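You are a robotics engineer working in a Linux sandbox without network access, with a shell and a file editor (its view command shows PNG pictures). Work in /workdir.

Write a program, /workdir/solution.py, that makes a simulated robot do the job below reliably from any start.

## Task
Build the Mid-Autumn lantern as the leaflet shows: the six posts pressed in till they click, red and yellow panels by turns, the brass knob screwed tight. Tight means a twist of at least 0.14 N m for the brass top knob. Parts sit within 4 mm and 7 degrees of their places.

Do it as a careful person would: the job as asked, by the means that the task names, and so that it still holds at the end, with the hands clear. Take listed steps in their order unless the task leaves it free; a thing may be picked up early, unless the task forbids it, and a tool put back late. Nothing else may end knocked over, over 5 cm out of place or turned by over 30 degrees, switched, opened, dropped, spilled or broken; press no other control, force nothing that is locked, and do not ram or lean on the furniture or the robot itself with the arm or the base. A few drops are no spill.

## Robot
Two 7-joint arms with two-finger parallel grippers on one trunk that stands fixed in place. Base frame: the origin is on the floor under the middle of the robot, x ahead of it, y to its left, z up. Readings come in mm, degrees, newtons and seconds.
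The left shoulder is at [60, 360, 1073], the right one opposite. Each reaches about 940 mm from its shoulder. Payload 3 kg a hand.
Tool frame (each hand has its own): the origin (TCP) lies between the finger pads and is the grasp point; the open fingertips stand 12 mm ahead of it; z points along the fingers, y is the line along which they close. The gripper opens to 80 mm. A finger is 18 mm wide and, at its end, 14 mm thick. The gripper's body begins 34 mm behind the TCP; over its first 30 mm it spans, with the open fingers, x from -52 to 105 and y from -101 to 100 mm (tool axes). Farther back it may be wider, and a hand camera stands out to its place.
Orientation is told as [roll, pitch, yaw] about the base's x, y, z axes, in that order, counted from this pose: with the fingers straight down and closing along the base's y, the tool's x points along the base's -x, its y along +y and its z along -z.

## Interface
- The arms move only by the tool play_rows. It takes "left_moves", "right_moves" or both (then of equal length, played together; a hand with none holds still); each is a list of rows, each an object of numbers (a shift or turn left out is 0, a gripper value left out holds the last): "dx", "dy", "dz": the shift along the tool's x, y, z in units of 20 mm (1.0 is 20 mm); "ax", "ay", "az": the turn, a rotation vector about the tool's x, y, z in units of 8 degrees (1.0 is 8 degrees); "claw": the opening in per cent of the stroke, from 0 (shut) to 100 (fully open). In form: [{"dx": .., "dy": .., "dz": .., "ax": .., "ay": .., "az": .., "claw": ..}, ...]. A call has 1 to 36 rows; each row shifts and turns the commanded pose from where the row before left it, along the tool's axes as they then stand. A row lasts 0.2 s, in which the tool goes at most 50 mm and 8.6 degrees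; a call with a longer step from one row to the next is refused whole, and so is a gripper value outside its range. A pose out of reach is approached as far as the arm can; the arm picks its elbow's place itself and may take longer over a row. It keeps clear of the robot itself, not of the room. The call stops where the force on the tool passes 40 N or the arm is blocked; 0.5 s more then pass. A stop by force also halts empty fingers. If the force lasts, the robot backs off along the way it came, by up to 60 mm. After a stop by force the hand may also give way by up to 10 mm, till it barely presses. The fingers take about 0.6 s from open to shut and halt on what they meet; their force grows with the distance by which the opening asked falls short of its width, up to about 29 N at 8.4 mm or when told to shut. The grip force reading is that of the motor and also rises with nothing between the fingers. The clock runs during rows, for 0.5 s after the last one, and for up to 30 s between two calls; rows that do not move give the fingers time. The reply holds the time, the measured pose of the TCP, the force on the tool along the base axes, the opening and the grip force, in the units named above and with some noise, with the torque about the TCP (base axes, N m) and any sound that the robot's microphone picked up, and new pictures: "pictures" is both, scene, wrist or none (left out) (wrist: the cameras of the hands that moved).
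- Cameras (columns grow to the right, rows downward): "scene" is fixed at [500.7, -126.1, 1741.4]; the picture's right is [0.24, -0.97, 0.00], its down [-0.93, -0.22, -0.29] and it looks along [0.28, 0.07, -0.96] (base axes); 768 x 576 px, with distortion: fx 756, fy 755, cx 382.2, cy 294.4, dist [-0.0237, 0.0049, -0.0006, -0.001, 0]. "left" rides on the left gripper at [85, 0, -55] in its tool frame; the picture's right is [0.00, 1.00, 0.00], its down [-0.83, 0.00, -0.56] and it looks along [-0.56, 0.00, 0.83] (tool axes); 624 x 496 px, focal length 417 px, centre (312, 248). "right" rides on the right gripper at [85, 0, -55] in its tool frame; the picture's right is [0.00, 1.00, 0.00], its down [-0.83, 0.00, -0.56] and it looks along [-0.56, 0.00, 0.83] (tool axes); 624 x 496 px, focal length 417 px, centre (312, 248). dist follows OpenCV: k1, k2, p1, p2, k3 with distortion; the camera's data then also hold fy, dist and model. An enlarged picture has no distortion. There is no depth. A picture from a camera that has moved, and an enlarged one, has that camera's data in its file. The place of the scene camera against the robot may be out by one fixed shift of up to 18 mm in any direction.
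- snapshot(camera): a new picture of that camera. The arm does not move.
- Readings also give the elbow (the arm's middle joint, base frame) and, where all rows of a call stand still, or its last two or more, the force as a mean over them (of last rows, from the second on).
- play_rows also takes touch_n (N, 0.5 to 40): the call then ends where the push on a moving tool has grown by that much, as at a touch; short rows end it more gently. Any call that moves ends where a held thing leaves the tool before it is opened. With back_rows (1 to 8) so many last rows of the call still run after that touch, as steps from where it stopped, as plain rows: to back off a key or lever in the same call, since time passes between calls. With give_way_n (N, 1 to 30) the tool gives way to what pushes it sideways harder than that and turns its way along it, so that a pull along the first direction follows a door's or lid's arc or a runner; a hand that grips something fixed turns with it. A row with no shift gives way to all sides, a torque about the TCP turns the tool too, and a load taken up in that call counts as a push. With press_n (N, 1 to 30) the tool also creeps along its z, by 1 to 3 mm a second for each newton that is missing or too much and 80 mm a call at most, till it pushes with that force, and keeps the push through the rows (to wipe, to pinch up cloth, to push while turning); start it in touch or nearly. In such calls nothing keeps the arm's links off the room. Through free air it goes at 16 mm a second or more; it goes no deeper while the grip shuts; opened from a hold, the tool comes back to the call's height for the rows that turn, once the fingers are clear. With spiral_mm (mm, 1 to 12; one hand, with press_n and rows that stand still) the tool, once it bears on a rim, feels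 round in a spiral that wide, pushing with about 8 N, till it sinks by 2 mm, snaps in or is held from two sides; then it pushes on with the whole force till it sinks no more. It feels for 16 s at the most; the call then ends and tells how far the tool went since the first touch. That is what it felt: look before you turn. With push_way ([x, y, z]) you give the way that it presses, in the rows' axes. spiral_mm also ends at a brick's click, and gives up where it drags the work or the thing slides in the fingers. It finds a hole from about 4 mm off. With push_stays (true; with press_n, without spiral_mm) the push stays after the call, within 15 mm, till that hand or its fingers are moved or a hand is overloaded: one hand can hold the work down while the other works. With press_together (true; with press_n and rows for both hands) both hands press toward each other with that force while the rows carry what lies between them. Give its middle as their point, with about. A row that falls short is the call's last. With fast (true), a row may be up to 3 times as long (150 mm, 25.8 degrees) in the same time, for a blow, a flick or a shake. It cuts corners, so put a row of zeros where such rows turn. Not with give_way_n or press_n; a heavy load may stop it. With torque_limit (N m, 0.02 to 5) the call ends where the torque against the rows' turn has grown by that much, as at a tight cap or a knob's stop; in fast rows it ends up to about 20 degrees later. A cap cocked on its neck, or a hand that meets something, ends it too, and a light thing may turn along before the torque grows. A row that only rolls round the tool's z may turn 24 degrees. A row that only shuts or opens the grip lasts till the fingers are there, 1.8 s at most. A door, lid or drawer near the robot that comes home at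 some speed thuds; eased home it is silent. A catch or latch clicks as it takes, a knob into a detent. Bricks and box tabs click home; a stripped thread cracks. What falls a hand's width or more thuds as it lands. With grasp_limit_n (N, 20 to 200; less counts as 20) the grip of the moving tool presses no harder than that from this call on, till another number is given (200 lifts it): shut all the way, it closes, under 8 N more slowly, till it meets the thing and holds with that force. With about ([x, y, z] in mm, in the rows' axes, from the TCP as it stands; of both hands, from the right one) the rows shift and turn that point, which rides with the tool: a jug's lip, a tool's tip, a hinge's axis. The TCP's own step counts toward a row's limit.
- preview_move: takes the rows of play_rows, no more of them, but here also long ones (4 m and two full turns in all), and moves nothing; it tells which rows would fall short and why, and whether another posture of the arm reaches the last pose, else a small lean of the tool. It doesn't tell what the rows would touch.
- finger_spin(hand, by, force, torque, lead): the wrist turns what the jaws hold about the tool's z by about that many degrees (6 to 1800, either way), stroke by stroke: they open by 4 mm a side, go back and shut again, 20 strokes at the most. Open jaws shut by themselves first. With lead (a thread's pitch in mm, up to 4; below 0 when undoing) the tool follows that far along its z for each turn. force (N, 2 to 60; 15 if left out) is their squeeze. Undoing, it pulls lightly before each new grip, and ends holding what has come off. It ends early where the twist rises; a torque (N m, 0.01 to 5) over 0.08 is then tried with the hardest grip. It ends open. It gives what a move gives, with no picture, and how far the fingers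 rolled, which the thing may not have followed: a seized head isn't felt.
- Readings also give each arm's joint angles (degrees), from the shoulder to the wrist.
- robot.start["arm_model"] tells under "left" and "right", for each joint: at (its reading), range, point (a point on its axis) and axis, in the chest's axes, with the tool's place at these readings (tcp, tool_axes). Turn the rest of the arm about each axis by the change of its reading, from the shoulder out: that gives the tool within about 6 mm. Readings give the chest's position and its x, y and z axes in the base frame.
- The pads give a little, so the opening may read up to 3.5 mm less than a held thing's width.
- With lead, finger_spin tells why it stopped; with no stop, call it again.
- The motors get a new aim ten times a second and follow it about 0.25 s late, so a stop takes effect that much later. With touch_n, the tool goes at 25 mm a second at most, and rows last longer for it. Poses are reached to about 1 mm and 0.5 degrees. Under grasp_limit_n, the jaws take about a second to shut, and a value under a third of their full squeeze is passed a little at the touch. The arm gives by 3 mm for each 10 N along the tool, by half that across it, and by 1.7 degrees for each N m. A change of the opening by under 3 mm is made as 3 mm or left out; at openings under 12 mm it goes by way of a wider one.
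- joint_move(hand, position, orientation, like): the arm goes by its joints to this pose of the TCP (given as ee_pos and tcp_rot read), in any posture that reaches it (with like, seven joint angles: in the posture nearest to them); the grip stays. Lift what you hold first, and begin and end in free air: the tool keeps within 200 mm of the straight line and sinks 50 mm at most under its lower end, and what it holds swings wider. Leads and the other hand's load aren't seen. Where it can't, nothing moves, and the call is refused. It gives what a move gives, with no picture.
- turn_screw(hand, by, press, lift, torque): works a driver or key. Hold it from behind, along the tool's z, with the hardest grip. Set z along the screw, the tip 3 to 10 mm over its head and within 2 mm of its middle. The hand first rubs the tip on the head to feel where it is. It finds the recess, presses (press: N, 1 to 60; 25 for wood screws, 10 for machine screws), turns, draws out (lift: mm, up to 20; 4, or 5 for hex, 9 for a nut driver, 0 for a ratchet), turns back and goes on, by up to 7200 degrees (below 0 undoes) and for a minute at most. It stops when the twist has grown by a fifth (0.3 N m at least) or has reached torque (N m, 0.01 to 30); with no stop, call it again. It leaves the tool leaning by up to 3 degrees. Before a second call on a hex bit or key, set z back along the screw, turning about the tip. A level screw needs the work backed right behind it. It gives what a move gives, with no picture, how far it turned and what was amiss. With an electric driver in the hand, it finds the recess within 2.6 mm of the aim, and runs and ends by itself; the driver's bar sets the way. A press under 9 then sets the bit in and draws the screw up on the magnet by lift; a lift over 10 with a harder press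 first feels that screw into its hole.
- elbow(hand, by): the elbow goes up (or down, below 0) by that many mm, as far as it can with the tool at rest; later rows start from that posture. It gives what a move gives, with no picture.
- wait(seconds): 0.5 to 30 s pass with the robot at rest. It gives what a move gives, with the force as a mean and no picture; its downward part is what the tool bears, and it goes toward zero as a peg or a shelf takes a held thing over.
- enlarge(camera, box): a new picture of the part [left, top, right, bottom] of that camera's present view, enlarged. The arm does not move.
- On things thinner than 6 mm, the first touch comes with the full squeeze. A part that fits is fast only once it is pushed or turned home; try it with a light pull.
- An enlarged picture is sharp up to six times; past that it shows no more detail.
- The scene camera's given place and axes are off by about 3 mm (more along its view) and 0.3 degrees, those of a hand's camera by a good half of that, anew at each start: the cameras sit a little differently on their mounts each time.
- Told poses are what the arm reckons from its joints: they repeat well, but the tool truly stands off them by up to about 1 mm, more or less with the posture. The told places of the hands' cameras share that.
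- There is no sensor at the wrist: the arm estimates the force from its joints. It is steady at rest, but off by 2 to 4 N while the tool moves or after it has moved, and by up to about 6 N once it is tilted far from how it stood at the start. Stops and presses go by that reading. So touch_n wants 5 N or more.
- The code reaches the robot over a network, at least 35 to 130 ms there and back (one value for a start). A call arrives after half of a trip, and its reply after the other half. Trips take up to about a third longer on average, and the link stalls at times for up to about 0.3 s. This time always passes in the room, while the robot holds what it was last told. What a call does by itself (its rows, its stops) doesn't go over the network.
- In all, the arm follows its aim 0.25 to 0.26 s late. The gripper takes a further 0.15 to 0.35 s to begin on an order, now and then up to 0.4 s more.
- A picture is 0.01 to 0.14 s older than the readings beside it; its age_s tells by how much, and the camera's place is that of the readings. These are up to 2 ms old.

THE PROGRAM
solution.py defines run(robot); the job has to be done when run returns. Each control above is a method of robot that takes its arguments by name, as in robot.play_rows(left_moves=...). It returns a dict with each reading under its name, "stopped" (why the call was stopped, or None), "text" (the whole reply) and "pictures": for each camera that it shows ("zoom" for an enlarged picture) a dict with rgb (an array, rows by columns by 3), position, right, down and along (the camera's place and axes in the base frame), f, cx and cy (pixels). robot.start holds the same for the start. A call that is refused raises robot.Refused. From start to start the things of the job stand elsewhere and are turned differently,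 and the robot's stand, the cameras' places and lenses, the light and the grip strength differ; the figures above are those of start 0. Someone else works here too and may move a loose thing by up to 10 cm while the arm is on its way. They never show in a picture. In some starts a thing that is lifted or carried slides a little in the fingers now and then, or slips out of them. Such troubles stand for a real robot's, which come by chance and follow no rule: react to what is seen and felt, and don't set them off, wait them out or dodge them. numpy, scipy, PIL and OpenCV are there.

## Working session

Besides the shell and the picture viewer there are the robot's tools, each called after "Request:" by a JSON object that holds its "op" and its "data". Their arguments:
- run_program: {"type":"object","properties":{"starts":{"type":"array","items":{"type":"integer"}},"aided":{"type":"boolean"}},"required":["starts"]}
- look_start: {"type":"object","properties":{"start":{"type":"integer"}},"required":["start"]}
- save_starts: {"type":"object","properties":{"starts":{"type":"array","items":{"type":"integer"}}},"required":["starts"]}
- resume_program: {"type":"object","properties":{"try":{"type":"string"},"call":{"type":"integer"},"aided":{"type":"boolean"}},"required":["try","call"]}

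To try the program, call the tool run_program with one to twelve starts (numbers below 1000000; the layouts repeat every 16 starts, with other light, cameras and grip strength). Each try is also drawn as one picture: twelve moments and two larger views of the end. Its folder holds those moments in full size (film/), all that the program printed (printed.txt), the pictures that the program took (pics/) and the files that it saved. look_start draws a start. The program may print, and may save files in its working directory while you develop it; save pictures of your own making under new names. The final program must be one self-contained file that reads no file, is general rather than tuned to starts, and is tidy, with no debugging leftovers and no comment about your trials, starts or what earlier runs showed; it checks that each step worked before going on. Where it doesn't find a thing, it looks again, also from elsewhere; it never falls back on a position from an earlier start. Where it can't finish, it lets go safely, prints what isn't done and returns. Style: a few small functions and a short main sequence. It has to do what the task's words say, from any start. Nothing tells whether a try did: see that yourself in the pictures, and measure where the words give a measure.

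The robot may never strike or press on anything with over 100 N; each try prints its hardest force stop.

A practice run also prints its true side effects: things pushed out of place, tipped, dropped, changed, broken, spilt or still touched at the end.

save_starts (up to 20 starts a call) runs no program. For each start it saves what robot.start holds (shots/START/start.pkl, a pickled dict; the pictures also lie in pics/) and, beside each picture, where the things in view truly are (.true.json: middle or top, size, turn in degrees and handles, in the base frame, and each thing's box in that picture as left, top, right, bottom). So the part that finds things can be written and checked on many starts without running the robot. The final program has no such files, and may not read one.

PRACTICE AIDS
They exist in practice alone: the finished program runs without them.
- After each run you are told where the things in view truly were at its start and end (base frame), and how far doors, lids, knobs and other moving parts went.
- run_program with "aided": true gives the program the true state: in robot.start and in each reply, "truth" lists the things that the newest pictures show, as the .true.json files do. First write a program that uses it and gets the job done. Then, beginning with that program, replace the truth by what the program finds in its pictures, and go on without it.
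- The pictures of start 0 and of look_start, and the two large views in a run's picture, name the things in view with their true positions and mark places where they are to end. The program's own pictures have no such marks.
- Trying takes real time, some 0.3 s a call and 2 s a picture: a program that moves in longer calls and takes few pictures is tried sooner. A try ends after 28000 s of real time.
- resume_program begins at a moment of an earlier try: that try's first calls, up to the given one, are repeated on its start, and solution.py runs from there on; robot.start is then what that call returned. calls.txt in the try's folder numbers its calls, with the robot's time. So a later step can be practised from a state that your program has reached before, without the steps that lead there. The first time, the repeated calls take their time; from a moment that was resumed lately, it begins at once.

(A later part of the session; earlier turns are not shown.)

```bash
cd /workdir && ls -la src dev && wc -l src/*.py && cat src/a_*.py src/b_*.py
```

```text
dev:
total 144
drwxr-xr-x 2 agent agent 4096 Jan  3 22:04 .
drwxr-xr-x 9 agent agent 4096 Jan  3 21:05 ..
-rw-r--r-- 1 agent agent  371 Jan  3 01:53 build.py
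-rw-r--r-- 1 agent agent 2073 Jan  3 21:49 cases.py
-rw-r--r-- 1 agent agent  717 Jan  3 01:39 data.py
-rw-r--r-- 1 agent agent 3419 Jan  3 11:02 dry.py
-rw-r--r-- 1 agent agent  256 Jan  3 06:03 dryall.sh
-rw-r--r-- 1 agent agent 1862 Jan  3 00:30 e1.py
-rw-r--r-- 1 agent agent 1119 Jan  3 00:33 e2.py
-rw-r--r-- 1 agent agent 2137 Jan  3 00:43 e3.py
-rw-r--r-- 1 agent agent 3469 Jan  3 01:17 e4.py
-rw-r--r-- 1 agent agent  433 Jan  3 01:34 e5.py
-rw-r--r-- 1 agent agent  404 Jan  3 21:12 final.py
-rw-r--r-- 1 agent agent 1215 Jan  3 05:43 findall.py
-rw-r--r-- 1 agent agent 3843 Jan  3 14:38 hooks.py
-rw-r--r-- 1 agent agent 2940 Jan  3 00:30 lib0.py
-rw-r--r-- 1 agent agent 2031 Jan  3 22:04 load.py
-rw-r--r-- 1 agent agent 3840 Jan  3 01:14 meas.py
-rw-r--r-- 1 agent agent  553 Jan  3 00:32 mont.py
-rw-r--r-- 1 agent agent  309 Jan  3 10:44 pics.py
-rw-r--r-- 1 agent agent  338 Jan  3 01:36 showsurv.py
-rw-r--r-- 1 agent agent  235 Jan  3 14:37 sub.py
-rw-r--r-- 1 agent agent  464 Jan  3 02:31 views.py
-rw-r--r-- 1 agent agent  142 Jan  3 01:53 x1.py
-rw-r--r-- 1 agent agent 1493 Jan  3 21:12 x10.py
-rw-r--r-- 1 agent agent  871 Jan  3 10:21 x11.py
-rw-r--r-- 1 agent agent 1231 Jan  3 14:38 x12.py
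-rw-r--r-- 1 agent agent 1788 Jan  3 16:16 x13.py
-rw-r--r-- 1 agent agent 1343 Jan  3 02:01 x2.py
-rw-r--r-- 1 agent agent 1993 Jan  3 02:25 x3.py
-rw-r--r-- 1 agent agent 1419 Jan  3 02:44 x4.py
-rw-r--r-- 1 agent agent  752 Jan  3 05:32 x5.py
-rw-r--r-- 1 agent agent  443 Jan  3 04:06 x6.py
-rw-r--r-- 1 agent agent  341 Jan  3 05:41 x7.py
-rw-r--r-- 1 agent agent  802 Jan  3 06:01 x8.py
-rw-r--r-- 1 agent agent  740 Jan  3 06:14 x9.py

src:
total 96
drwxr-xr-x 2 agent agent  4096 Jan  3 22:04 .
drwxr-xr-x 9 agent agent  4096 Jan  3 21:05 ..
-rw-r--r-- 1 agent agent  2177 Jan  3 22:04 a_geometry.py
-rw-r--r-- 1 agent agent  9492 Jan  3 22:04 b_vision.py
-rw-r--r-- 1 agent agent  6548 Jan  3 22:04 c_parts.py
-rw-r--r-- 1 agent agent  7671 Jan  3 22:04 c_shapes.py
-rw-r--r-- 1 agent agent 10095 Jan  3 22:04 d_hand.py
-rw-r--r-- 1 agent agent 10055 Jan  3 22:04 e_bench.py
-rw-r--r-- 1 agent agent  8713 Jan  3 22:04 f_carry.py
-rw-r--r-- 1 agent agent  3287 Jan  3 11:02 f_room.py
-rw-r--r-- 1 agent agent  5977 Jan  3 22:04 g_lantern.py
-rw-r--r-- 1 agent agent  2523 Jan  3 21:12 h_recover.py
-rw-r--r-- 1 agent agent  2095 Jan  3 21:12 z_main.py
   80 src/a_geometry.py
  180 src/b_vision.py
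  122 src/c_parts.py
  130 src/c_shapes.py
  220 src/d_hand.py
  206 src/e_bench.py
  171 src/f_carry.py
   71 src/f_room.py
  149 src/g_lantern.py
   59 src/h_recover.py
   51 src/z_main.py
 1439 total
"""Builds the Mid-Autumn lantern: candle, drum, posts, panels, frame, roof, knob.

Lengths are in mm and angles in degrees. The place of a thing is a 4x4 matrix whose origin
is the middle of its foot. A pose of a hand is (x, y, z, yaw, pitch, roll).
"""
import itertools
from collections import namedtuple
from contextlib import suppress

import cv2
import numpy as np
from numpy.linalg import inv, norm
from scipy.optimize import least_squares
from scipy.spatial import KDTree
from scipy.spatial.transform import Rotation

TABLE, TABLE_EDGE = 720.0, 540.0  # height of its top, and x of its front
SIXTHS = range(0, 360, 60)
NOWHERE = np.zeros((0, 3))


class Trouble(Exception):
    """A step did not work."""


class NoWay(Trouble):
    """There is no room or reach for a move; nothing has been touched."""


# ---------------------------------------------------------------- geometry

def place(x=0.0, y=0.0, z=0.0, yaw=0.0, pitch=0.0, roll=0.0):
    matrix = np.eye(4)
    matrix[:3, :3] = Rotation.from_euler("xyz", [roll, pitch, yaw], degrees=True).as_matrix()
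    matrix[:3, 3] = x, y, z
    return matrix


def places(points, turns):
    matrices = np.tile(np.eye(4), (len(points), 1, 1))
    matrices[:, :3, 3], matrices[:, :3, :3] = points, turns.as_matrix()
    return matrices


def tool(pose):
    return place(*pose) @ np.diag([-1.0, 1.0, -1.0, 1.0])


def apply(matrix, points):
    return np.asarray(points, float) @ matrix[:3, :3].T + matrix[:3, 3]


def heading(vector):
    return np.degrees(np.arctan2(vector[1], vector[0]))


def tilt(at):
    return np.degrees(np.arccos(np.clip(at[2, 2], -1, 1)))


def wrap(angle, period=360):
    return (angle + period / 2) % period - period / 2


def polar(radius, angle, z=0.0):
    angle = np.radians(angle)
    return np.stack(np.broadcast_arrays(radius * np.cos(angle), radius * np.sin(angle), z), -1)


def ring(radius, z, count=12, start=0):
    return polar(radius, start + np.arange(count) * 360 / count, z)


def grid(xs, ys, zs):
    return np.array(list(itertools.product(*map(np.atleast_1d, (xs, ys, zs)))), float)


def unit(vectors):
    return vectors / (norm(vectors, axis=-1, keepdims=True) + 1e-9)


# ---------------------------------------------------------------- pictures

class View:
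    """A picture, with the means to tell where a point shows in it and what colour is there."""

    def __init__(self, picture, white, mount):
        self.told_eye = np.array(picture["position"], float)
        self.told_axes = np.array([picture["right"], picture["down"], picture["along"]], float)
        self.f, self.centre = picture["f"], np.array([picture["cx"], picture["cy"]]) - 0.5
        self.rgb = cv2.GaussianBlur((picture["rgb"] + np.float32(8)) / np.float32(white), (0, 0), 0.9)
        self.size = np.array(self.rgb.shape[1::-1])
        self.correct(mount)
        r, g, b = np.log(self.rgb).transpose(2, 0, 1)
        above = lambda value, limit, blur: np.clip((value - limit) / blur + 0.5, 0, 1)
        warmth = r - g + 0.1 * above(self.rgb[..., 0] * white[0], 252, 10)  # red is the first to be overexposed
        self.colours = {
            "red": above(r - g + 0.9 * np.minimum(b - g, 0), 0.13, 0.08),
            "green": above(g - r, 0.13, 0.1),
            "gold": above(g - b, 0.25, 0.12) * above(warmth, 0.05, 0.08),
            "white": above(g, -0.15, 0.1) * above(warmth, 0.045, 0.04) * above(b - g, -0.25, 0.1),
        }
        self.colours["brass"] = np.maximum(self.colours["gold"], self.colours["white"])  # it may gleam
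        self.colours["bare"] = above(-np.hypot(r - g, b - g), -0.13, 0.06) * (1 - self.colours["white"])

    def correct(self, mount):
        self.eye = self.told_eye + mount[:3] @ self.told_axes
        self.axes = Rotation.from_rotvec(mount[3:], degrees=True).as_matrix() @ self.told_axes

    def pixels(self, points):
        local = (points - self.eye) @ self.axes.T
        return self.centre + self.f * local[..., :2] / np.maximum(local[..., 2:], 1)

    def shows(self, pixels):
        return ((pixels >= 1) & (pixels <= self.size - 2)).all(-1)

    def colour(self, name, points):
        """How much each point has the named colour; NaN where it is out of sight or behind the open fingers."""
        pixels = self.pixels(points)
        across, down = np.moveaxis((pixels - self.centre) / self.f, -1, 0)
        u, v = np.moveaxis(np.clip(pixels + 0.5, 0, self.size - 1).astype(int), -1, 0)
        return np.where(self.shows(pixels) & ((down < 0.27) | (abs(across) < 0.36)), self.colours[name][v, u], np.nan)


def table_colour(picture):
    pixels = picture["rgb"][100:350].reshape(-1, 3) + 8.0
    white = np.median(pixels, 0)
    for limit in (0.2, 0.1, 0.07):
        white = np.median(pixels[np.ptp(np.log(pixels / white), axis=1) < limit], 0)
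    return white


def likeness(views, marks, spots):
    """For each spot (x, y, yaw): how well the marks (colour, weight, points) match, up to 1."""
    cos, sin = np.cos(np.radians(spots[:, 2:])), np.sin(np.radians(spots[:, 2:]))
    score = 0
    for colour, weight, (x, y, z) in [(c, w, p.T) for c, w, p in marks]:
        points = np.stack(np.broadcast_arrays(
            spots[:, :1] + cos * x - sin * y, spots[:, 1:2] + sin * x + cos * y, TABLE + z), -1)
        found = np.hstack([view.colour(colour, points) for view in views])
        match = np.nansum(found if weight > 0 else 1 - found, 1)
        score += abs(weight) * match / np.maximum(np.isfinite(found).sum(1), 0.9 * len(x))
    return score / sum(abs(weight) for _, weight, _ in marks)


def search(views, name, area, yaw=0, taken=NOWHERE):
    """The place on the table where a thing's marks match best, turned least from the yaw, and how well they do."""
    period, marks = MARKS[name]
    spots = grid(np.arange(*area[0], 5), np.arange(*area[1], 5), 0)
    seed = likeness(views, marks[:1], spots) * (KDTree(taken[:, :2]).query(spots[:, :2])[0] > 12)
    spots = spots[np.argsort(-seed)[:1 + (seed > 0.7 * seed.max()).sum()]]
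    spots = (spots[:, None] + grid(0, 0, yaw + np.arange(-period / 2, period / 2, 6))).reshape(-1, 3)
    for step in (2.5, 1.2, 0.6, 0):
        scores = np.hstack([likeness(views, marks, spots[i:i + 4000]) for i in range(0, len(spots), 4000)])
        best = spots[np.argsort(-scores)[:30]]
        around = (-step, 0, step)
        spots = (best[:, None] + grid(around, around, around if period > 6 else 0)).reshape(-1, 3)
    return place(*best[0, :2], TABLE, best[0, 2]), scores.max()


# An edge is a row of: point (3), direction (3), radius, tone (3), facing (3).
# Seen from the camera the thing lies to the left of the direction and is stronger in the tone.
# With a radius the point lies on an axis, and the edge is the outline of a rod round it.
# An edge with a facing shows only from that side.

def edges(points, directions, tone, radius=0.0, facing=(0, 0, 0)):
    rows = np.zeros((len(points), 13))
    rows[:, :3], rows[:, 3:6], rows[:, 6], rows[:, 7:10], rows[:, 10:] = points, directions, radius, tone, facing
    return rows


def circle(radius, z, tone, count=32, middle=(0, 0, 0), side=0):
    """A rim seen from above; with side 1 only its near half, with -1 only its far half."""
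    facing = side * ring(1, 0, count)
    return edges(ring(radius, z, count) + middle, ring(1, 0, count, 90), tone, facing=facing)


def line(start, end, tone, count=12, radius=0.0):
    return edges(np.linspace(start, end, count), unit(np.subtract(end, start)), tone, radius)


def rod(radius, low, high, tone, count=12):
    ends = (0, 0, low), (0, 0, high)
    return np.vstack([line(*ends, tone, count, radius), line(*ends[::-1], tone, count, radius)])


def outline(view, model, at):
    """The pixels of a model's edges, the way out of the thing there, and pixels per mm; for one place or many."""
    points, along, facing = (model[:, i:i + 3] @ at[..., :3, :3].swapaxes(-1, -2) for i in (0, 3, 10))
    points = points + at[..., None, :3, 3]
    sight = points - view.eye
    points = points + model[:, 6:7] * unit(np.cross(sight, along))
    pixels = view.pixels(points)
    tangent = unit(view.pixels(points + 0.01 * along) - pixels)
    shown = view.shows(pixels) & ((sight * facing).sum(-1) <= 0)
    return pixels, tangent[..., ::-1] * (-1, 1), shown * view.f / np.maximum(sight @ view.axes[2], 1)


def tones(view, pixels, weights):
    u, v = np.moveaxis(pixels, -1, 0).astype("f4")
    return (cv2.remap(view.rgb, u, v, cv2.INTER_LINEAR, borderMode=cv2.BORDER_REPLICATE) * weights).sum(2)


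def trace(view, model, at, window):
    """Looks for each edge within the window (mm). Gives pixel, normal, mm per pixel (0: not seen) and if in view."""
    pixels, normals, scale = outline(view, model, at)
    reach = np.maximum(window * scale, 2)[:, None]
    stride = np.ceil(reach / 9)
    steps = np.arange(-11, 12) * stride
    profile = tones(view, pixels[:, None] + normals[:, None] * steps[..., None], model[:, None, 7:10])
    drop, steps = profile[:, :-2] - profile[:, 2:], steps[:, 1:-1]
    peak = np.argmax(np.where(abs(steps) <= reach, drop * np.exp(-0.5 * (steps / reach) ** 2), -9), 1)
    a, b, c = (drop[np.arange(len(peak)), peak + i] for i in (-1, 0, 1))
    offset = stride[:, 0] * (peak - 10 + np.clip(0.5 * (a - c) / (a - 2 * b + c - 1e-9), -0.5, 0.5))
    seen = (b > 0.9 * np.maximum(a, c)) & (b > 0.035) & (scale > 0)
    return pixels + normals * offset[:, None], normals, seen / np.maximum(scale, 1e-9), scale > 0


def shifted(view, model, at, reach):
    """The place within reach (mm) along the thing's x and y where its edges show best."""
    pixels, normals, scale = outline(view, model, at)
    slopes = [outline(view, model, at @ place(*step))[0] - pixels for step in ((1, 0), (0, 1))]
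    shifts = grid(np.arange(-reach, reach, 0.35), np.arange(-reach, reach, 0.35), 0)
    pixels = pixels + np.tensordot(shifts[:, :2], slopes, 1)
    span = normals * np.maximum(0.3 * scale, 1.5)[:, None]
    drop = tones(view, pixels - span, model[:, 7:10]) - tones(view, pixels + span, model[:, 7:10])
    return at @ place(*shifts[np.argmax((np.clip(drop, -0.03, 0.12) * (scale > 0)).sum(1))])


def fit(views, model, at, play, window=4.0, mount=None):
    """Fits a model's edges to the pictures.

    play tells how far the thing may be from its given place: along and about its own x, y, z.
    With mount, the camera's mounting is fitted too. Gives the place and the share of edges that agree.
    """
    play = np.r_[play, np.zeros(6) if mount is None else (2, 2, 2, 0.5, 0.5, 0.5)]
    free, first_mount = play > 0, np.copy(mount)

    def unpack(x):
        full = np.zeros(12)
        full[free] = x * play[free]
        if mount is not None:
            mount[:] = first_mount + full[6:]
            for view in views:
                view.correct(mount)
        return at @ place(*full[:3], *full[5:2:-1])

    def gaps(x):
        now = unpack(x)
        return np.concatenate([((outline(view, model, now)[0] - found) * normals).sum(1) * scale
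                               for view, (found, normals, scale, _) in zip(views, traces)])

    x = np.zeros(free.sum())
    for width in window * np.array([1, 0.7, 0.45, 0.25, 0.15]) + 0.2:
        traces = [trace(view, model, unpack(x), width) for view in views]
        soft = lambda gap: width / 4 * np.sign(gap) * np.sqrt(np.log1p((4 * gap / width) ** 2))
        x = least_squares(lambda x: np.r_[soft(gaps(x)), 0.15 * x], x, diff_step=1e-4, x_scale=1 / play[free]).x
    seen, shown = (np.concatenate([t[i] for t in traces]) for i in (2, 3))
    agree = (seen > 0) & (abs(gaps(x)) < 0.25 + 0.5 * seen)
    return unpack(x), agree.sum() / max(shown.sum(), 0.4 * len(shown))
```

```bash
cd /workdir && cat src/c_parts.py
```

```text
# ---------------------------------------------------------------- what the parts look like

POST_SEATS = np.arange(-2.5, 3) * 42
PANEL_SEATS = np.arange(-2.5, 3) * 38

# name: (period of its yaw, [(colour, weight, points)]); a weight below 0 means "not this colour".
# The first mark holds at any yaw.
MARKS = {
    "base": (60, [("red", 1, np.vstack([ring(20, 17, 3), ring(42, 17)])),
                  ("brass", 1, np.vstack([ring(8, 0, 6) + c for c in ring(68, 29, 6)])),
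                  ("red", -1, np.vstack([ring(100, 8, 6), ring(86, 8, 6, 30)]))]),
    "frame": (60, [("red", 0.3, ring(8, 14, 6)),
                   ("red", 2, np.vstack([ring(r, 7, 6) for r in (25, 45, 60)] + [ring(59, 7, 6, 30)])),
                   ("bare", 1, np.vstack([ring(38, 4, 6, 30), ring(76, 4, 6, 30)]))]),
    "roof": (1, [("green", 2, np.vstack([ring(73, 5, 17), ring(50, 16, 17)])),
                 ("brass", 0.5, ring(8, 42, 6)), ("green", -1, ring(86, 3, 17))]),
    "drum": (1, [("brass", 1.5, np.vstack([ring(13, 67, 7), ring(23, 67, 11)])),
                 ("brass", -1, ring(33, 67)), ("bare", -0.5, ring(18, 5, 6)), ("bare", 0.5, ring(42, 0))]),
    "candle": (1, [("white", 1, np.vstack([ring(6, 84, 6), ring(15, 14, 7)])),
                   ("gold", 1, grid(0, 0, (30, 38, 46, 54))), ("gold", -1, ring(16, 14)),
                   ("bare", -1, ring(15, 14)), ("bare", 1, ring(28, 7))]),
    "knob": (1, [("gold", 1, np.vstack([ring(0, 11, 1), ring(6, 11, 6)])), ("bare", 1, ring(25, 8, 16))]),
    "post rack": (180, [("gold", 0.5, ring(16, 12, 6)),
                        ("gold", 1, grid((0, -17, 17), np.arange(-3, 4) * 40, 12)),
                        ("gold", 2, grid(0, POST_SEATS, (60, 90, 115, 128))),
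                        ("gold", -2, grid(0, np.arange(-3, 4) * 42, (100, 125))),
                        ("gold", -1, grid((-30, 30), np.arange(-3, 4) * 45, 6))]),
    "panel rack": (180, [("bare", -0.5, ring(25, 12, 8)),
                         ("gold", 2, grid((-31, 31), np.arange(-3, 4) * 36, 12)),
                         ("bare", -1, grid((-20, 20), PANEL_SEATS, (60, 100))),
                         ("gold", 1, grid((-20, 0, 20), PANEL_SEATS, 121)),
                         ("bare", 1, grid((-41, 41), np.arange(-3, 4) * 36, 6)),
                         ("bare", 1, grid((-25, 0, 25), (-121, 121), 6))]),
}

LIGHT, DARK = np.array([0.4, 0.4, 0.2]), np.array([-0.4, -0.4, -0.2])
WARM, RED, BRASS = np.array([1.5, 0, -1.5]), np.array([1.5, -1.5, 0]), np.array([0, 1.0, 0])


def turned(model, at):
    rows = model.copy()
    rows[:, :3] = apply(at, model[:, :3])
    rows[:, 3:6], rows[:, 10:] = model[:, 3:6] @ at[:3, :3].T, model[:, 10:] @ at[:3, :3].T
    return rows


def six(model):
    return np.vstack([turned(model, place(yaw=angle)) for angle in SIXTHS])


def joint(x):
    """The dark line across a panel's top bar."""
    return np.vstack([line((x - 0.3, -1.3, 115.5), (x - 0.3, 1.3, 115.5), LIGHT, 6),
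                      line((x + 0.3, 1.3, 115.5), (x + 0.3, -1.3, 115.5), LIGHT, 6)])


EDGES = {
    "base": six(circle(9.3, 29, BRASS, 20, (68, 0, 0))),
    "frame": np.vstack([six(np.vstack([circle(4, 8, -RED - LIGHT, 12, (68, 0, 0)),
                                       line((62, 20.5, 8), (48.8, 43.4, 8), RED, 8)])),
                        circle(3.2, 14, DARK, 24)]),
    "roof": np.vstack([circle(79, 3, -RED, 53), circle(3.2, 42, DARK, 20)]),
    "drum": np.vstack([circle(27, 67, LIGHT, 40), circle(3.05, 79, DARK)]),
    "candle": np.vstack([circle(9, 84, LIGHT), circle(3.05, 84, DARK), circle(19, 14, LIGHT, side=1)]),
    "rod": np.vstack([rod(2.5, 197, 203, -WARM, 8), circle(2.2, 203.5, -WARM, 24, side=-1)]),
    "knob": np.vstack([circle(11, 18, WARM), circle(11, 0.3, WARM, 24, side=1), circle(1, 32, LIGHT, 12)]),
    "held knob": np.vstack([circle(11, 0.3, RED, 48, side=1), circle(1, 32, WARM, 12, side=-1)]
                           + [rod(radius, z, z + 0.1, WARM, 1) for radius, z in ((4, 26), (3, 28), (2, 30))]),
    "post": np.vstack([rod(6, 25, 116, WARM, 16), rod(3.4, 122, 126, WARM, 3)] + [
        circle(6, node + edge, LIGHT * edge, 24, side=1) for node in (41, 83) for edge in (-0.8, 0.8)]),
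    "panel": np.vstack([line((-22, -2, 115), (22, -2, 115), LIGHT, 8), line((22, 2, 115), (-22, 2, 115), LIGHT, 8),
                        joint(-20), joint(20)]),
    "held panel": np.vstack([line((-23.5, -2, 2), (-23.5, -2, 112), LIGHT, 16), line((-23.5, 2, 112), (-23.5, 2, 2), LIGHT, 16),
                             line((-24, 1.3, 0.5), (-24, -1.3, 0.5), LIGHT, 10), joint(-20)]),
}

# ---------------------------------------------------------------- the room that the parts take

def tube(radius, low, high):
    count = max(4, int(radius * 1.3))
    return np.vstack([ring(radius, z, count) for z in np.linspace(low, high, 2 + int((high - low) / 5))])


def box(low, high, step=7):
    return grid(*(np.linspace(a, b, 2 + int((b - a) / step)) if a < b else a for a, b in zip(low, high)))


def slab(x, y, low, high):
    return box((-x, -y, low), (x, y, high))


BULK = {
    "rod": tube(2.5, 17, 204),
    "base": np.vstack([tube(77, 5, 29), ring(83, 17, 6), ring(45, 17, 30)]),
    "candle": np.vstack([tube(19, 0, 14), tube(9, 14, 84)]),
    "drum": np.vstack([tube(27, 0, 67), ring(17, 67, 20), tube(8, 67, 79)]),
    "frame": np.vstack([ring(77, 8, 6), tube(11, 14, 14)] + [ring(r, 8, 6) for r in range(16, 75, 5)] + [ring(66, 8, 60)]),
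    "roof": np.vstack([ring(r, 3 + (79 - r) * 0.42, int(r * 1.2)) for r in range(79, 15, -7)] + [tube(13, 29, 42)]),
    "knob": np.vstack([tube(11, 0, 19), tube(3, 24, 32)]),
    "post": np.vstack([tube(6, 0, 120), tube(3.4, 123, 126), ring(1.2, 131, 4)]),
    "panel": slab(24, 2, 0, 116),
    "post rack": np.vstack([slab(22, 127, 12, 12)] + [ring(10, 28, 8) + (0, y, 0) for y in POST_SEATS]),
    "panel rack": np.vstack([slab(35, 114, 12, 12), slab(28, 105, 32, 32)]),
}

# How a fallen part lies, seen from the table under its middle.
LYING = {"candle": place(42, 0, 20, pitch=-98), "drum": place(40, 0, 26.5, pitch=-90), "knob": place(10, 0, 11, pitch=-90),
         "post": place(65, 0, 6, pitch=-90), "panel": place(0, 58, 2, roll=90)}

# The turns after which a part looks the same.
ROUND = [place(yaw=yaw) for yaw in range(0, 360, 15)]
TURNS = {"base": [place()], "frame": ROUND[::4],
         "panel": [turn @ end for turn in ROUND[::12] for end in (place(), place(z=116, pitch=180))]}


def kind(name):
    return name.rstrip("0123456789 ")


def bulk(name, at):
    return apply(at, BULK[kind(name)])
```

```bash
cd /workdir && cat src/c_shapes.py src/d_hand.py
```

```text
# ---------------------------------------------------------------- finding a part that lies any way round

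def dots(points, facing=(0, 0, 0)):
    return edges(points, 0, 0, facing=facing)


def band(radius, z, count=12):
    return circle(radius, z, 0, count, side=1)


def faces(model):
    """The same on both faces of a panel."""
    model[:, 10:] = 0, 1, 0
    return np.vstack([model, turned(model, place(yaw=180))])


def panel_shape(silk):
    return [("red", silk, faces(dots(np.vstack([grid((-16, 16), 1, (17, 32, 48, 68, 84, 99)), grid(0, 1, (17, 37, 79, 99))])))),
            ("red", -silk, faces(dots(np.vstack([grid((-5, 5), 1, (53, 63)), grid(0, 1, (27, 58, 89))])))),
            ("gold", 0.5, dots(grid((-18, 0, 18), 0, (6, 110)))),
            ("edge", 2, faces(np.vstack([line((x, 2, 4), (x, 2, 112), 0, 7) for x in (-24, 24)]
                                        + [line((-20, 2, z), (20, 2, z), 0, 4) for z in (0, 116)])))]


# name: [(colour or "edge", weight, edges)]
SHAPES = {
    "candle": [("brass", 1, dots(grid(0, 0, (35, 50, 65, 78)))), ("gold", -0.5, dots(ring(13, 7, 6))),
               ("edge", 2, rod(9, 28, 81, 0, 7)), ("edge", 1, rod(19, 3, 11, 0, 2)),
               ("edge", 2, np.vstack([band(19, 0), band(19, 14), band(9, 84, 8)]))],
    "drum": [("red", 1, np.vstack([band(27, 2.5), band(27, 59.5)])), ("brass", 1, np.vstack([band(27, 65), dots(ring(18, 67, 6), (0, 0, 1))])),
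             ("edge", 2, rod(27, 3, 64, 0, 7)), ("edge", 2, np.vstack([band(27, 0), band(27, 67)]))],
    "knob": [("gold", 2, dots(np.vstack([ring(6, 4, 3), ring(6, 14, 3, 60), grid(0, 0, (22, 25, 28))]))),
             ("edge", 2, rod(11, 2, 16, 0, 4)), ("edge", 1, band(11, 0)), ("edge", 1, np.vstack([rod(4, 26, 26.1, 0, 1), rod(2.5, 29, 29.1, 0, 1)]))],
    "post": [("gold", 2, dots(grid(0, 0, np.linspace(3, 126, 9)))), ("edge", 3, rod(6, 4, 116, 0, 10)),
             ("gold", -0.5, rod(9, 10, 110, 0, 5)), ("gold", -0.5, np.vstack([rod(5, 127, 131, 0, 2), rod(2, -7, -4, 0, 2)])),
             ("edge", 0.5, rod(3.4, 123, 126, 0, 2)), ("edge", 1, np.vstack([band(6, z, 8) for z in (0, 40, 84, 120)]))],
    "base": [("red", 1, dots(ring(45, 17))), ("brass", 1, six(dots(ring(8, 29, 3) + (68, 0, 0)))),
             ("edge", 2, six(np.vstack([circle(9.3, 29, 0, 4, (68, 0, 0)), line((72, 19, 17), (52, 54, 17), 0, 2)])))],
    "frame": [("red", 2, dots(np.vstack([ring(r, 7, 6) for r in (20, 40, 60)] + [ring(59, 7, 6, 30)]))),
              ("red", -1, dots(np.vstack([ring(38, 4, 6, 30), ring(76, 4, 6, 30)]))), ("edge", 2, six(line((60, 24, 8), (51, 40, 8), 0, 2)))],
    "roof": [("green", 2, dots(np.vstack([ring(73, 5, 11), ring(50, 16, 7)]))), ("brass", 1, dots(ring(8, 42, 4))),
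             ("edge", 2, circle(79, 3, 0, 17)), ("edge", 1, circle(13, 42, 0, 8))],
    **{f"panel {i}": panel_shape(1 if i < 3 else -1) for i in range(6)},
}


class Scene:
    """A view in which to look for a thing, with the depth of the known things that may hide it."""

    def __init__(self, view, cloud):
        self.view, self.fields = view, {}
        pixels, depth = view.pixels(cloud), (cloud - view.eye) @ view.axes[2]
        shown = view.shows(pixels) & (depth > 50)
        self.depth = np.full(view.size[::-1], 1e4, "f4")
        np.minimum.at(self.depth, tuple(pixels[shown, ::-1].round().astype(int).T), depth[shown])
        self.depth = cv2.erode(self.depth, np.ones([int(view.f / 48)] * 2))
        down, across = (np.indices(self.depth.shape) - view.centre[::-1, None, None]) / view.f
        self.depth[(down > 0.27) & (abs(across) > 0.36)] = 0

    def edge_field(self, blur):
        """For each pixel a complex number: its size tells how clear an edge is, its angle is twice the normal's."""
        if blur not in self.fields:
            width = blur * self.view.f / 350
            smooth = cv2.GaussianBlur(np.log(self.view.rgb), (0, 0), width)
            field = ((np.gradient(smooth, axis=1) + 1j * np.gradient(smooth, axis=0)) ** 2).sum(2) * (1 + width ** 2)
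            self.fields[blur] = field / (np.sqrt(abs(field)) + 0.05) ** 2
        return self.fields[blur]

    def match(self, colour, model, at, blur):
        pixels, normals, scale = outline(self.view, model, at)
        u, v = np.moveaxis(np.clip(pixels + 0.5, 0, self.view.size - 1).astype(int), -1, 0)
        if colour == "edge":
            found = (self.edge_field(blur)[v, u] * (normals @ (1, -1j)) ** 2).real
        else:
            found = self.view.colours[colour][v, u]
        return np.where(scale * (self.depth[v, u] + 15) > self.view.f, found, np.nan)


def resemblance(scenes, shape, at, blur):
    """For each of the places: how well the shape matches the scenes there."""
    score = 0
    for colour, weight, model in shape:
        found = np.hstack([scene.match(colour, model, at, blur) for scene in scenes])
        least = len(model) * (0.8 if model[:, 10:].any() else 2)
        score += abs(weight) * np.nansum(found if weight > 0 else 1 - found, 1) / np.maximum(np.isfinite(found).sum(1), least)
    return score / sum(abs(weight) for _, weight, _ in shape)


def hunt(views, name, area, cloud):
    """Tries places by chance where something unknown shows, and varies the best ones less and less.

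    Gives the place and how well it matches.
    """
    chance, scenes, known = np.random.default_rng(0), [Scene(view, cloud) for view in views], KDTree(cloud)
    foot = place(z=-BULK[kind(name)][:, 2].max() / 2)
    shape = [(colour, weight, turned(model, foot)) for colour, weight, model in SHAPES.get(name) or SHAPES[kind(name)]]
    body = apply(foot, chance.permutation(BULK[kind(name)])[:30])
    spots = grid(np.arange(*area[0], 5), np.arange(*area[1], 5), np.arange(TABLE + 3, TABLE + 210, 5))
    bare = np.array([view.colour("bare", spots) for view in views])
    spots = spots[(np.nansum(1 - bare, 0) > 1.5) & (np.nansum(bare, 0) < 0.5) & (known.query(spots, distance_upper_bound=9)[0] > 5)]
    if len(views) < 2 or not len(spots):
        return place(), 0
    tried = places(chance.choice(spots, 100000), Rotation.random(100000, chance))
    for spread in np.geomspace(8, 0.3, 12):
        blur = 3.5 if spread > 4 else 2 if spread > 1.5 else 0.7
        scores = np.hstack([resemblance(scenes, shape, tried[i:i + 2000], blur) for i in range(0, len(tried), 2000)])
        keep = np.argsort(-scores)[:3000]
        points = body @ tried[keep, :3, :3].swapaxes(1, 2) + tried[keep, None, :3, 3]
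        scores = scores[keep] - 0.5 * ((known.query(points, distance_upper_bound=5)[0] < 3.5) | (points[..., 2] < TABLE - 2)).mean(1)
        best = tried[keep[np.argsort(-scores)[:int(50 * spread)]]]
        shifts, turns = chance.normal(size=(2, 30 * len(best), 3)) * chance.random((2, 30 * len(best), 1)) * spread
        changes = places(shifts * (1, 1, 2), Rotation.from_rotvec(turns * 1.5 / norm(body, axis=1).max()))
        changes[::7] = changes[::7] @ place(pitch=180)
        tried = np.vstack([best, np.repeat(best, 30, 0) @ changes])
    return settled(name, best[0] @ foot), scores.max()


def settled(name, at):
    """The place made exact, if the thing is within a little of standing or lying flat on the table."""
    if kind(name) not in TURNS:
        at = place(*at[:3, 3], heading(-at[:, 2]), -tilt(at))
    same = sorted((at @ turn for turn in TURNS.get(kind(name), [place()])), key=tilt)
    for at, rest in itertools.product(same, (place(), LYING.get(kind(name), place()))):
        ground = at @ inv(rest)
        flat = place(*ground[:2, 3], TABLE, heading(ground[:, 0])) @ rest
        if norm(bulk(name, flat) - bulk(name, at), axis=1).max() < 5:
            return flat
    return same[0]

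# ---------------------------------------------------------------- the hands

CLEAR = 945.0  # nothing in the workplace is as tall as this
FINGERS, BODY = slice(6), slice(6, None)  # among the hand's boxes


def hand_boxes(opening):
    """The hand as boxes (low corner, high corner) in the tool frame."""
    gap = opening / 2
    fingers = [((-9, gap, -7), (9, gap + 14, 12)), ((-10, gap + 1, -20), (10, gap + 20, -7)),
               ((-11, gap + 1, -34), (11, gap + 26, -20))]
    mirrored = [((a[0], -b[1], a[2]), (b[0], -a[1], b[2])) for a, b in fingers]
    return np.array(fingers + mirrored + [
        ((-20, -101, -107), (20, 101, -34)), ((-52, -15, -88), (-20, 15, -45)),
        ((72, -15, -80), (100, 15, -46)), ((20, -15, -92), (90, 15, -70)),
        ((-44, -44, -260), (44, 44, -107))], float)


def lowest(pose, opening, parts):
    heights = hand_boxes(opening)[parts] * tool(pose)[2, :3]
    return pose[2] + heights.min(1).sum(1).min()


class Hand:
    def __init__(self, robot, side):
        self.robot, self.side, self.state = robot, side, robot.start
        self.sign = 1 if side == "left" else -1
        self.shoulder = np.array([60.0, 360.0 * self.sign, 1073.0])
        self.white, self.mount, self.heard = None, np.zeros(6), ""
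        self.resync()

    def read(self, name):
        return self.state[f"{self.side}_{name}"]

    def measured(self):
        return tool([*self.read("ee_pos"), *self.read("tcp_rot")[::-1]])

    def mid_yaw(self, point):
        """The yaw at which the last joint is in the middle of its range."""
        return heading(point - self.shoulder) - 45 * self.sign

    def pose_of(self, matrix, near=None):
        """The pose with the yaw nearest to the given, or else the present one."""
        near = self.pose[3] if near is None else near
        roll, pitch, yaw = Rotation.from_matrix(matrix[:3, :3] * (-1, 1, -1)).as_euler("xyz", degrees=True)
        return np.r_[matrix[:3, 3], near + wrap(yaw - near), pitch, roll]

    def ease(self, pose):
        """Roughly how far (mm) a pose lies within the arm's reach."""
        axis = tool(pose)[:3, 2]
        wrist = pose[:3] - 207 * axis - self.shoulder
        along = wrist @ axis
        stretch = np.hypot(along, norm(wrist - along * axis) - 88)
        twist = abs(pose[3] - self.mid_yaw(pose[:3])) - 1.3 * min(abs(pose[4]), 30)
        bend = 1.1 * np.degrees(np.arcsin(axis[:2] @ unit(wrist[:2]))) - 0.1 * norm(wrist[:2]) - 0.12 * wrist[2]
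        return min(705 - stretch, 3 * (150 - twist), 3 * (13 - bend))

    def rows(self, poses, pace, turn=7):
        rows, aim, last = [], self.aim, self.pose
        for goal in poses:
            change = np.subtract(goal, last)
            count = np.ceil(max(norm(change[:3]) / pace, norm(change[3:]) / turn))
            for pose in np.linspace(last, goal, int(count) + 1)[1:]:
                step, aim = inv(aim) @ tool(pose), tool(pose)
                values = np.r_[step[:3, 3] / 20, Rotation.from_matrix(step[:3, :3]).as_rotvec(degrees=True) / 8]
                rows.append(dict(zip(("dx", "dy", "dz", "ax", "ay", "az"), values.tolist())))
            last = goal
        return rows

    def reaches(self, pose, hang):
        reply = self.robot.preview_move(**{self.side + "_moves": self.rows(self.route(pose, hang), 150, 30) + [{}]})
        return "fall short" not in reply["text"]

    def play(self, rows, **options):
        for first in range(0, len(rows), 36):
            self.state = self.robot.play_rows(**{self.side + "_moves": rows[first:first + 36]}, **options)
            self.heard += str(self.state.get("heard", ""))
            if self.state["stopped"]:
                break
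        return self.state["stopped"]

    def resync(self):
        """Takes the measured pose as the aim; the joints tell which whole turn its yaw is in."""
        *_, fifth, sixth, last = self.read("joint angles")
        self.aim = self.measured()
        self.pose = self.pose_of(self.aim, self.mid_yaw(self.aim[:3, 3])
                                 + self.sign * (last + 45 + fifth * np.cos(np.radians(sixth))))

    def slide(self, *poses, pace=40, **options):
        """Moves through the poses in straight lines. Gives the reason if it was stopped."""
        start, goal = self.pose, np.array(poses[-1], float)
        stopped = self.play(self.rows(poses, pace) + [{}] * 2, **options)
        if stopped:
            way = goal[:3] - start[:3]
            share = (self.measured()[:3, 3] - start[:3]) @ way / max(way @ way, 1e-6)
            goal = start + (goal - start) * np.clip(share, 0, 1)
        self.pose, self.aim = goal, tool(goal)
        off = inv(self.aim) @ self.measured() - np.eye(4)
        if norm(off[:, 3]) > 2.0 or abs(off[:3, :3]).max() > 0.011:
            self.resync()
        return stopped

    def push(self, depth):
        """Aims so much lower, whether or not the tool can follow."""
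        goal = raised(self.pose, -depth)
        if self.play(self.rows([goal], 3) + [{}] * 2):
            self.resync()
            raise Trouble(f"the {self.side} hand pushed too hard")
        self.pose, self.aim = goal, tool(goal)

    def relax(self):
        self.push(self.pose[2] - self.measured()[2, 3])

    def spin(self, angle):
        """Turns the upright tool about its own axis, clockwise from above."""
        count = int(np.ceil(abs(angle) / 24))
        if count and self.play([{"az": angle / count / 8}] * count + [{}] * 2):
            self.resync()
            raise Trouble(f"the {self.side} hand was stopped while turning")
        self.aim = self.aim @ place(yaw=angle)
        self.pose = self.pose_of(self.aim, self.pose[3] - angle)

    def lower(self, pose, pace=5):
        """Goes down to the pose by feel; a touch counts if it comes twice. Gives how far short it stopped."""
        for _ in range(2):
            if not self.slide(pose, pace=pace, touch_n=6):
                break
        return self.measured()[2, 3] - pose[2]

    def move(self, *poses, **options):
        """Moves through free air, and makes sure that the last pose is reached."""
        for path in (poses, poses[-1:], poses[-1:]):
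            stopped = self.slide(*path, **options)
            gap = norm(self.pose - poses[-1])
            if stopped or gap > 10:
                raise Trouble(f"the {self.side} arm did not get there: {stopped or 'out of reach'}")
            if gap == 0:
                break

    def route(self, pose, hang):
        """The way over the top of everything; a long turn is made upright and well within reach."""
        start, end = at_height(self.pose, CLEAR + hang), at_height(pose, CLEAR + hang)
        swing = abs(end[3] - start[3]) > 70 and max(norm(start[4:]), norm(end[4:])) > 20
        if not swing and min(map(self.ease, np.linspace(start, end, 9))) >= min(self.ease(start), self.ease(end), 10) - 1:
            return start, end, pose
        return start, self.relaxed(start), self.relaxed(end), end, pose

    def relaxed(self, pose):
        out, middle = pose[:2] - self.shoulder[:2], self.mid_yaw(pose[:3])
        return np.r_[pose[:2] + unit(out) * min(0, 700 - norm(out)), pose[2], np.clip(pose[3], middle - 135, middle + 135), 0, 0]

    def travel(self, pose, hang=10):
        self.move(*self.route(np.array(pose, float), hang))

    def resting(self):
        return self.pose[1] * self.sign > 440 and self.pose[0] < 490

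    def contorted(self):
        first, _, third, *_ = np.abs(self.read("joint angles"))
        return max(first, third) > 85

    def rest(self):
        """Goes aside, and straightens the arm out if it has wound itself up."""
        pose = [480, 450 * self.sign, 1080, 0, 0, 0]
        self.travel(pose)
        if self.contorted():
            self.state = self.robot.joint_move(hand=self.side, position=pose[:3], orientation=[0, 0, 0],
                                               like=[0, -20, 0, 140, 0, 60, 0])
            self.resync()

    def points(self, parts, step):
        boxes = hand_boxes(self.read("gripper_width"))[parts]
        return apply(self.measured(), np.vstack([box(low, high, step) for low, high in boxes]))

    def grip(self, *openings):
        self.play([row for opening in openings for row in ({"claw": opening / 0.8}, {}, {})])
        return self.read("gripper_width")

    def snapshot(self):
        picture = self.robot.snapshot(camera=self.side)["pictures"][self.side]
        if self.white is None:
            self.white = table_colour(picture)
        self.lens = picture["f"], np.array([picture["cx"], picture["cy"]]), np.array(picture["rgb"].shape[1::-1])
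        return View(picture, self.white, self.mount)

    def close_up(self, points, margin=12):
        """An enlarged picture that holds the points."""
        f, centre, size = self.lens
        local = apply(inv(self.measured() @ CAMERA), points)
        pixels = centre + f * local[:, :2] / local[:, 2:]
        half = max((np.ptp(pixels, axis=0) / 2 + margin * f / local[:, 2].mean()) / size) * size
        half = np.clip(half, size / 12, size / 2)
        middle = np.clip((pixels.min(0) + pixels.max(0)) / 2, half, size - half)
        box = np.r_[middle - half, middle + half].round().astype(int).tolist()
        return View(self.robot.enlarge(camera=self.side, box=box)["pictures"]["zoom"], self.white, self.mount)


CAMERA = place(85, 0, -55, pitch=-34.2) @ place(yaw=90)


def at_height(pose, least):
    """The pose raised to the least height, and so that the hand's body passes over everything."""
    return raised(pose, max(0, least - pose[2], CLEAR - 8 - lowest(pose, 0, BODY)))


def raised(pose, by):
    return pose + np.array([0, 0, by, 0, 0, 0])


def backed(pose, by):
    """The pose moved upward in the plane between the fingers."""
    across = tool(pose)[:3, 1]
    return pose + np.r_[by * unit((0, 0, 1) - across[2] * across), 0, 0, 0]


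def watching(point, distance, yaw, pitch):
    """The pose from which the hand's camera looks straight at a point."""
    return np.r_[point - apply(tool([0, 0, 0, yaw, pitch]) @ CAMERA, (0, 0, distance)), yaw, pitch, 0]
```

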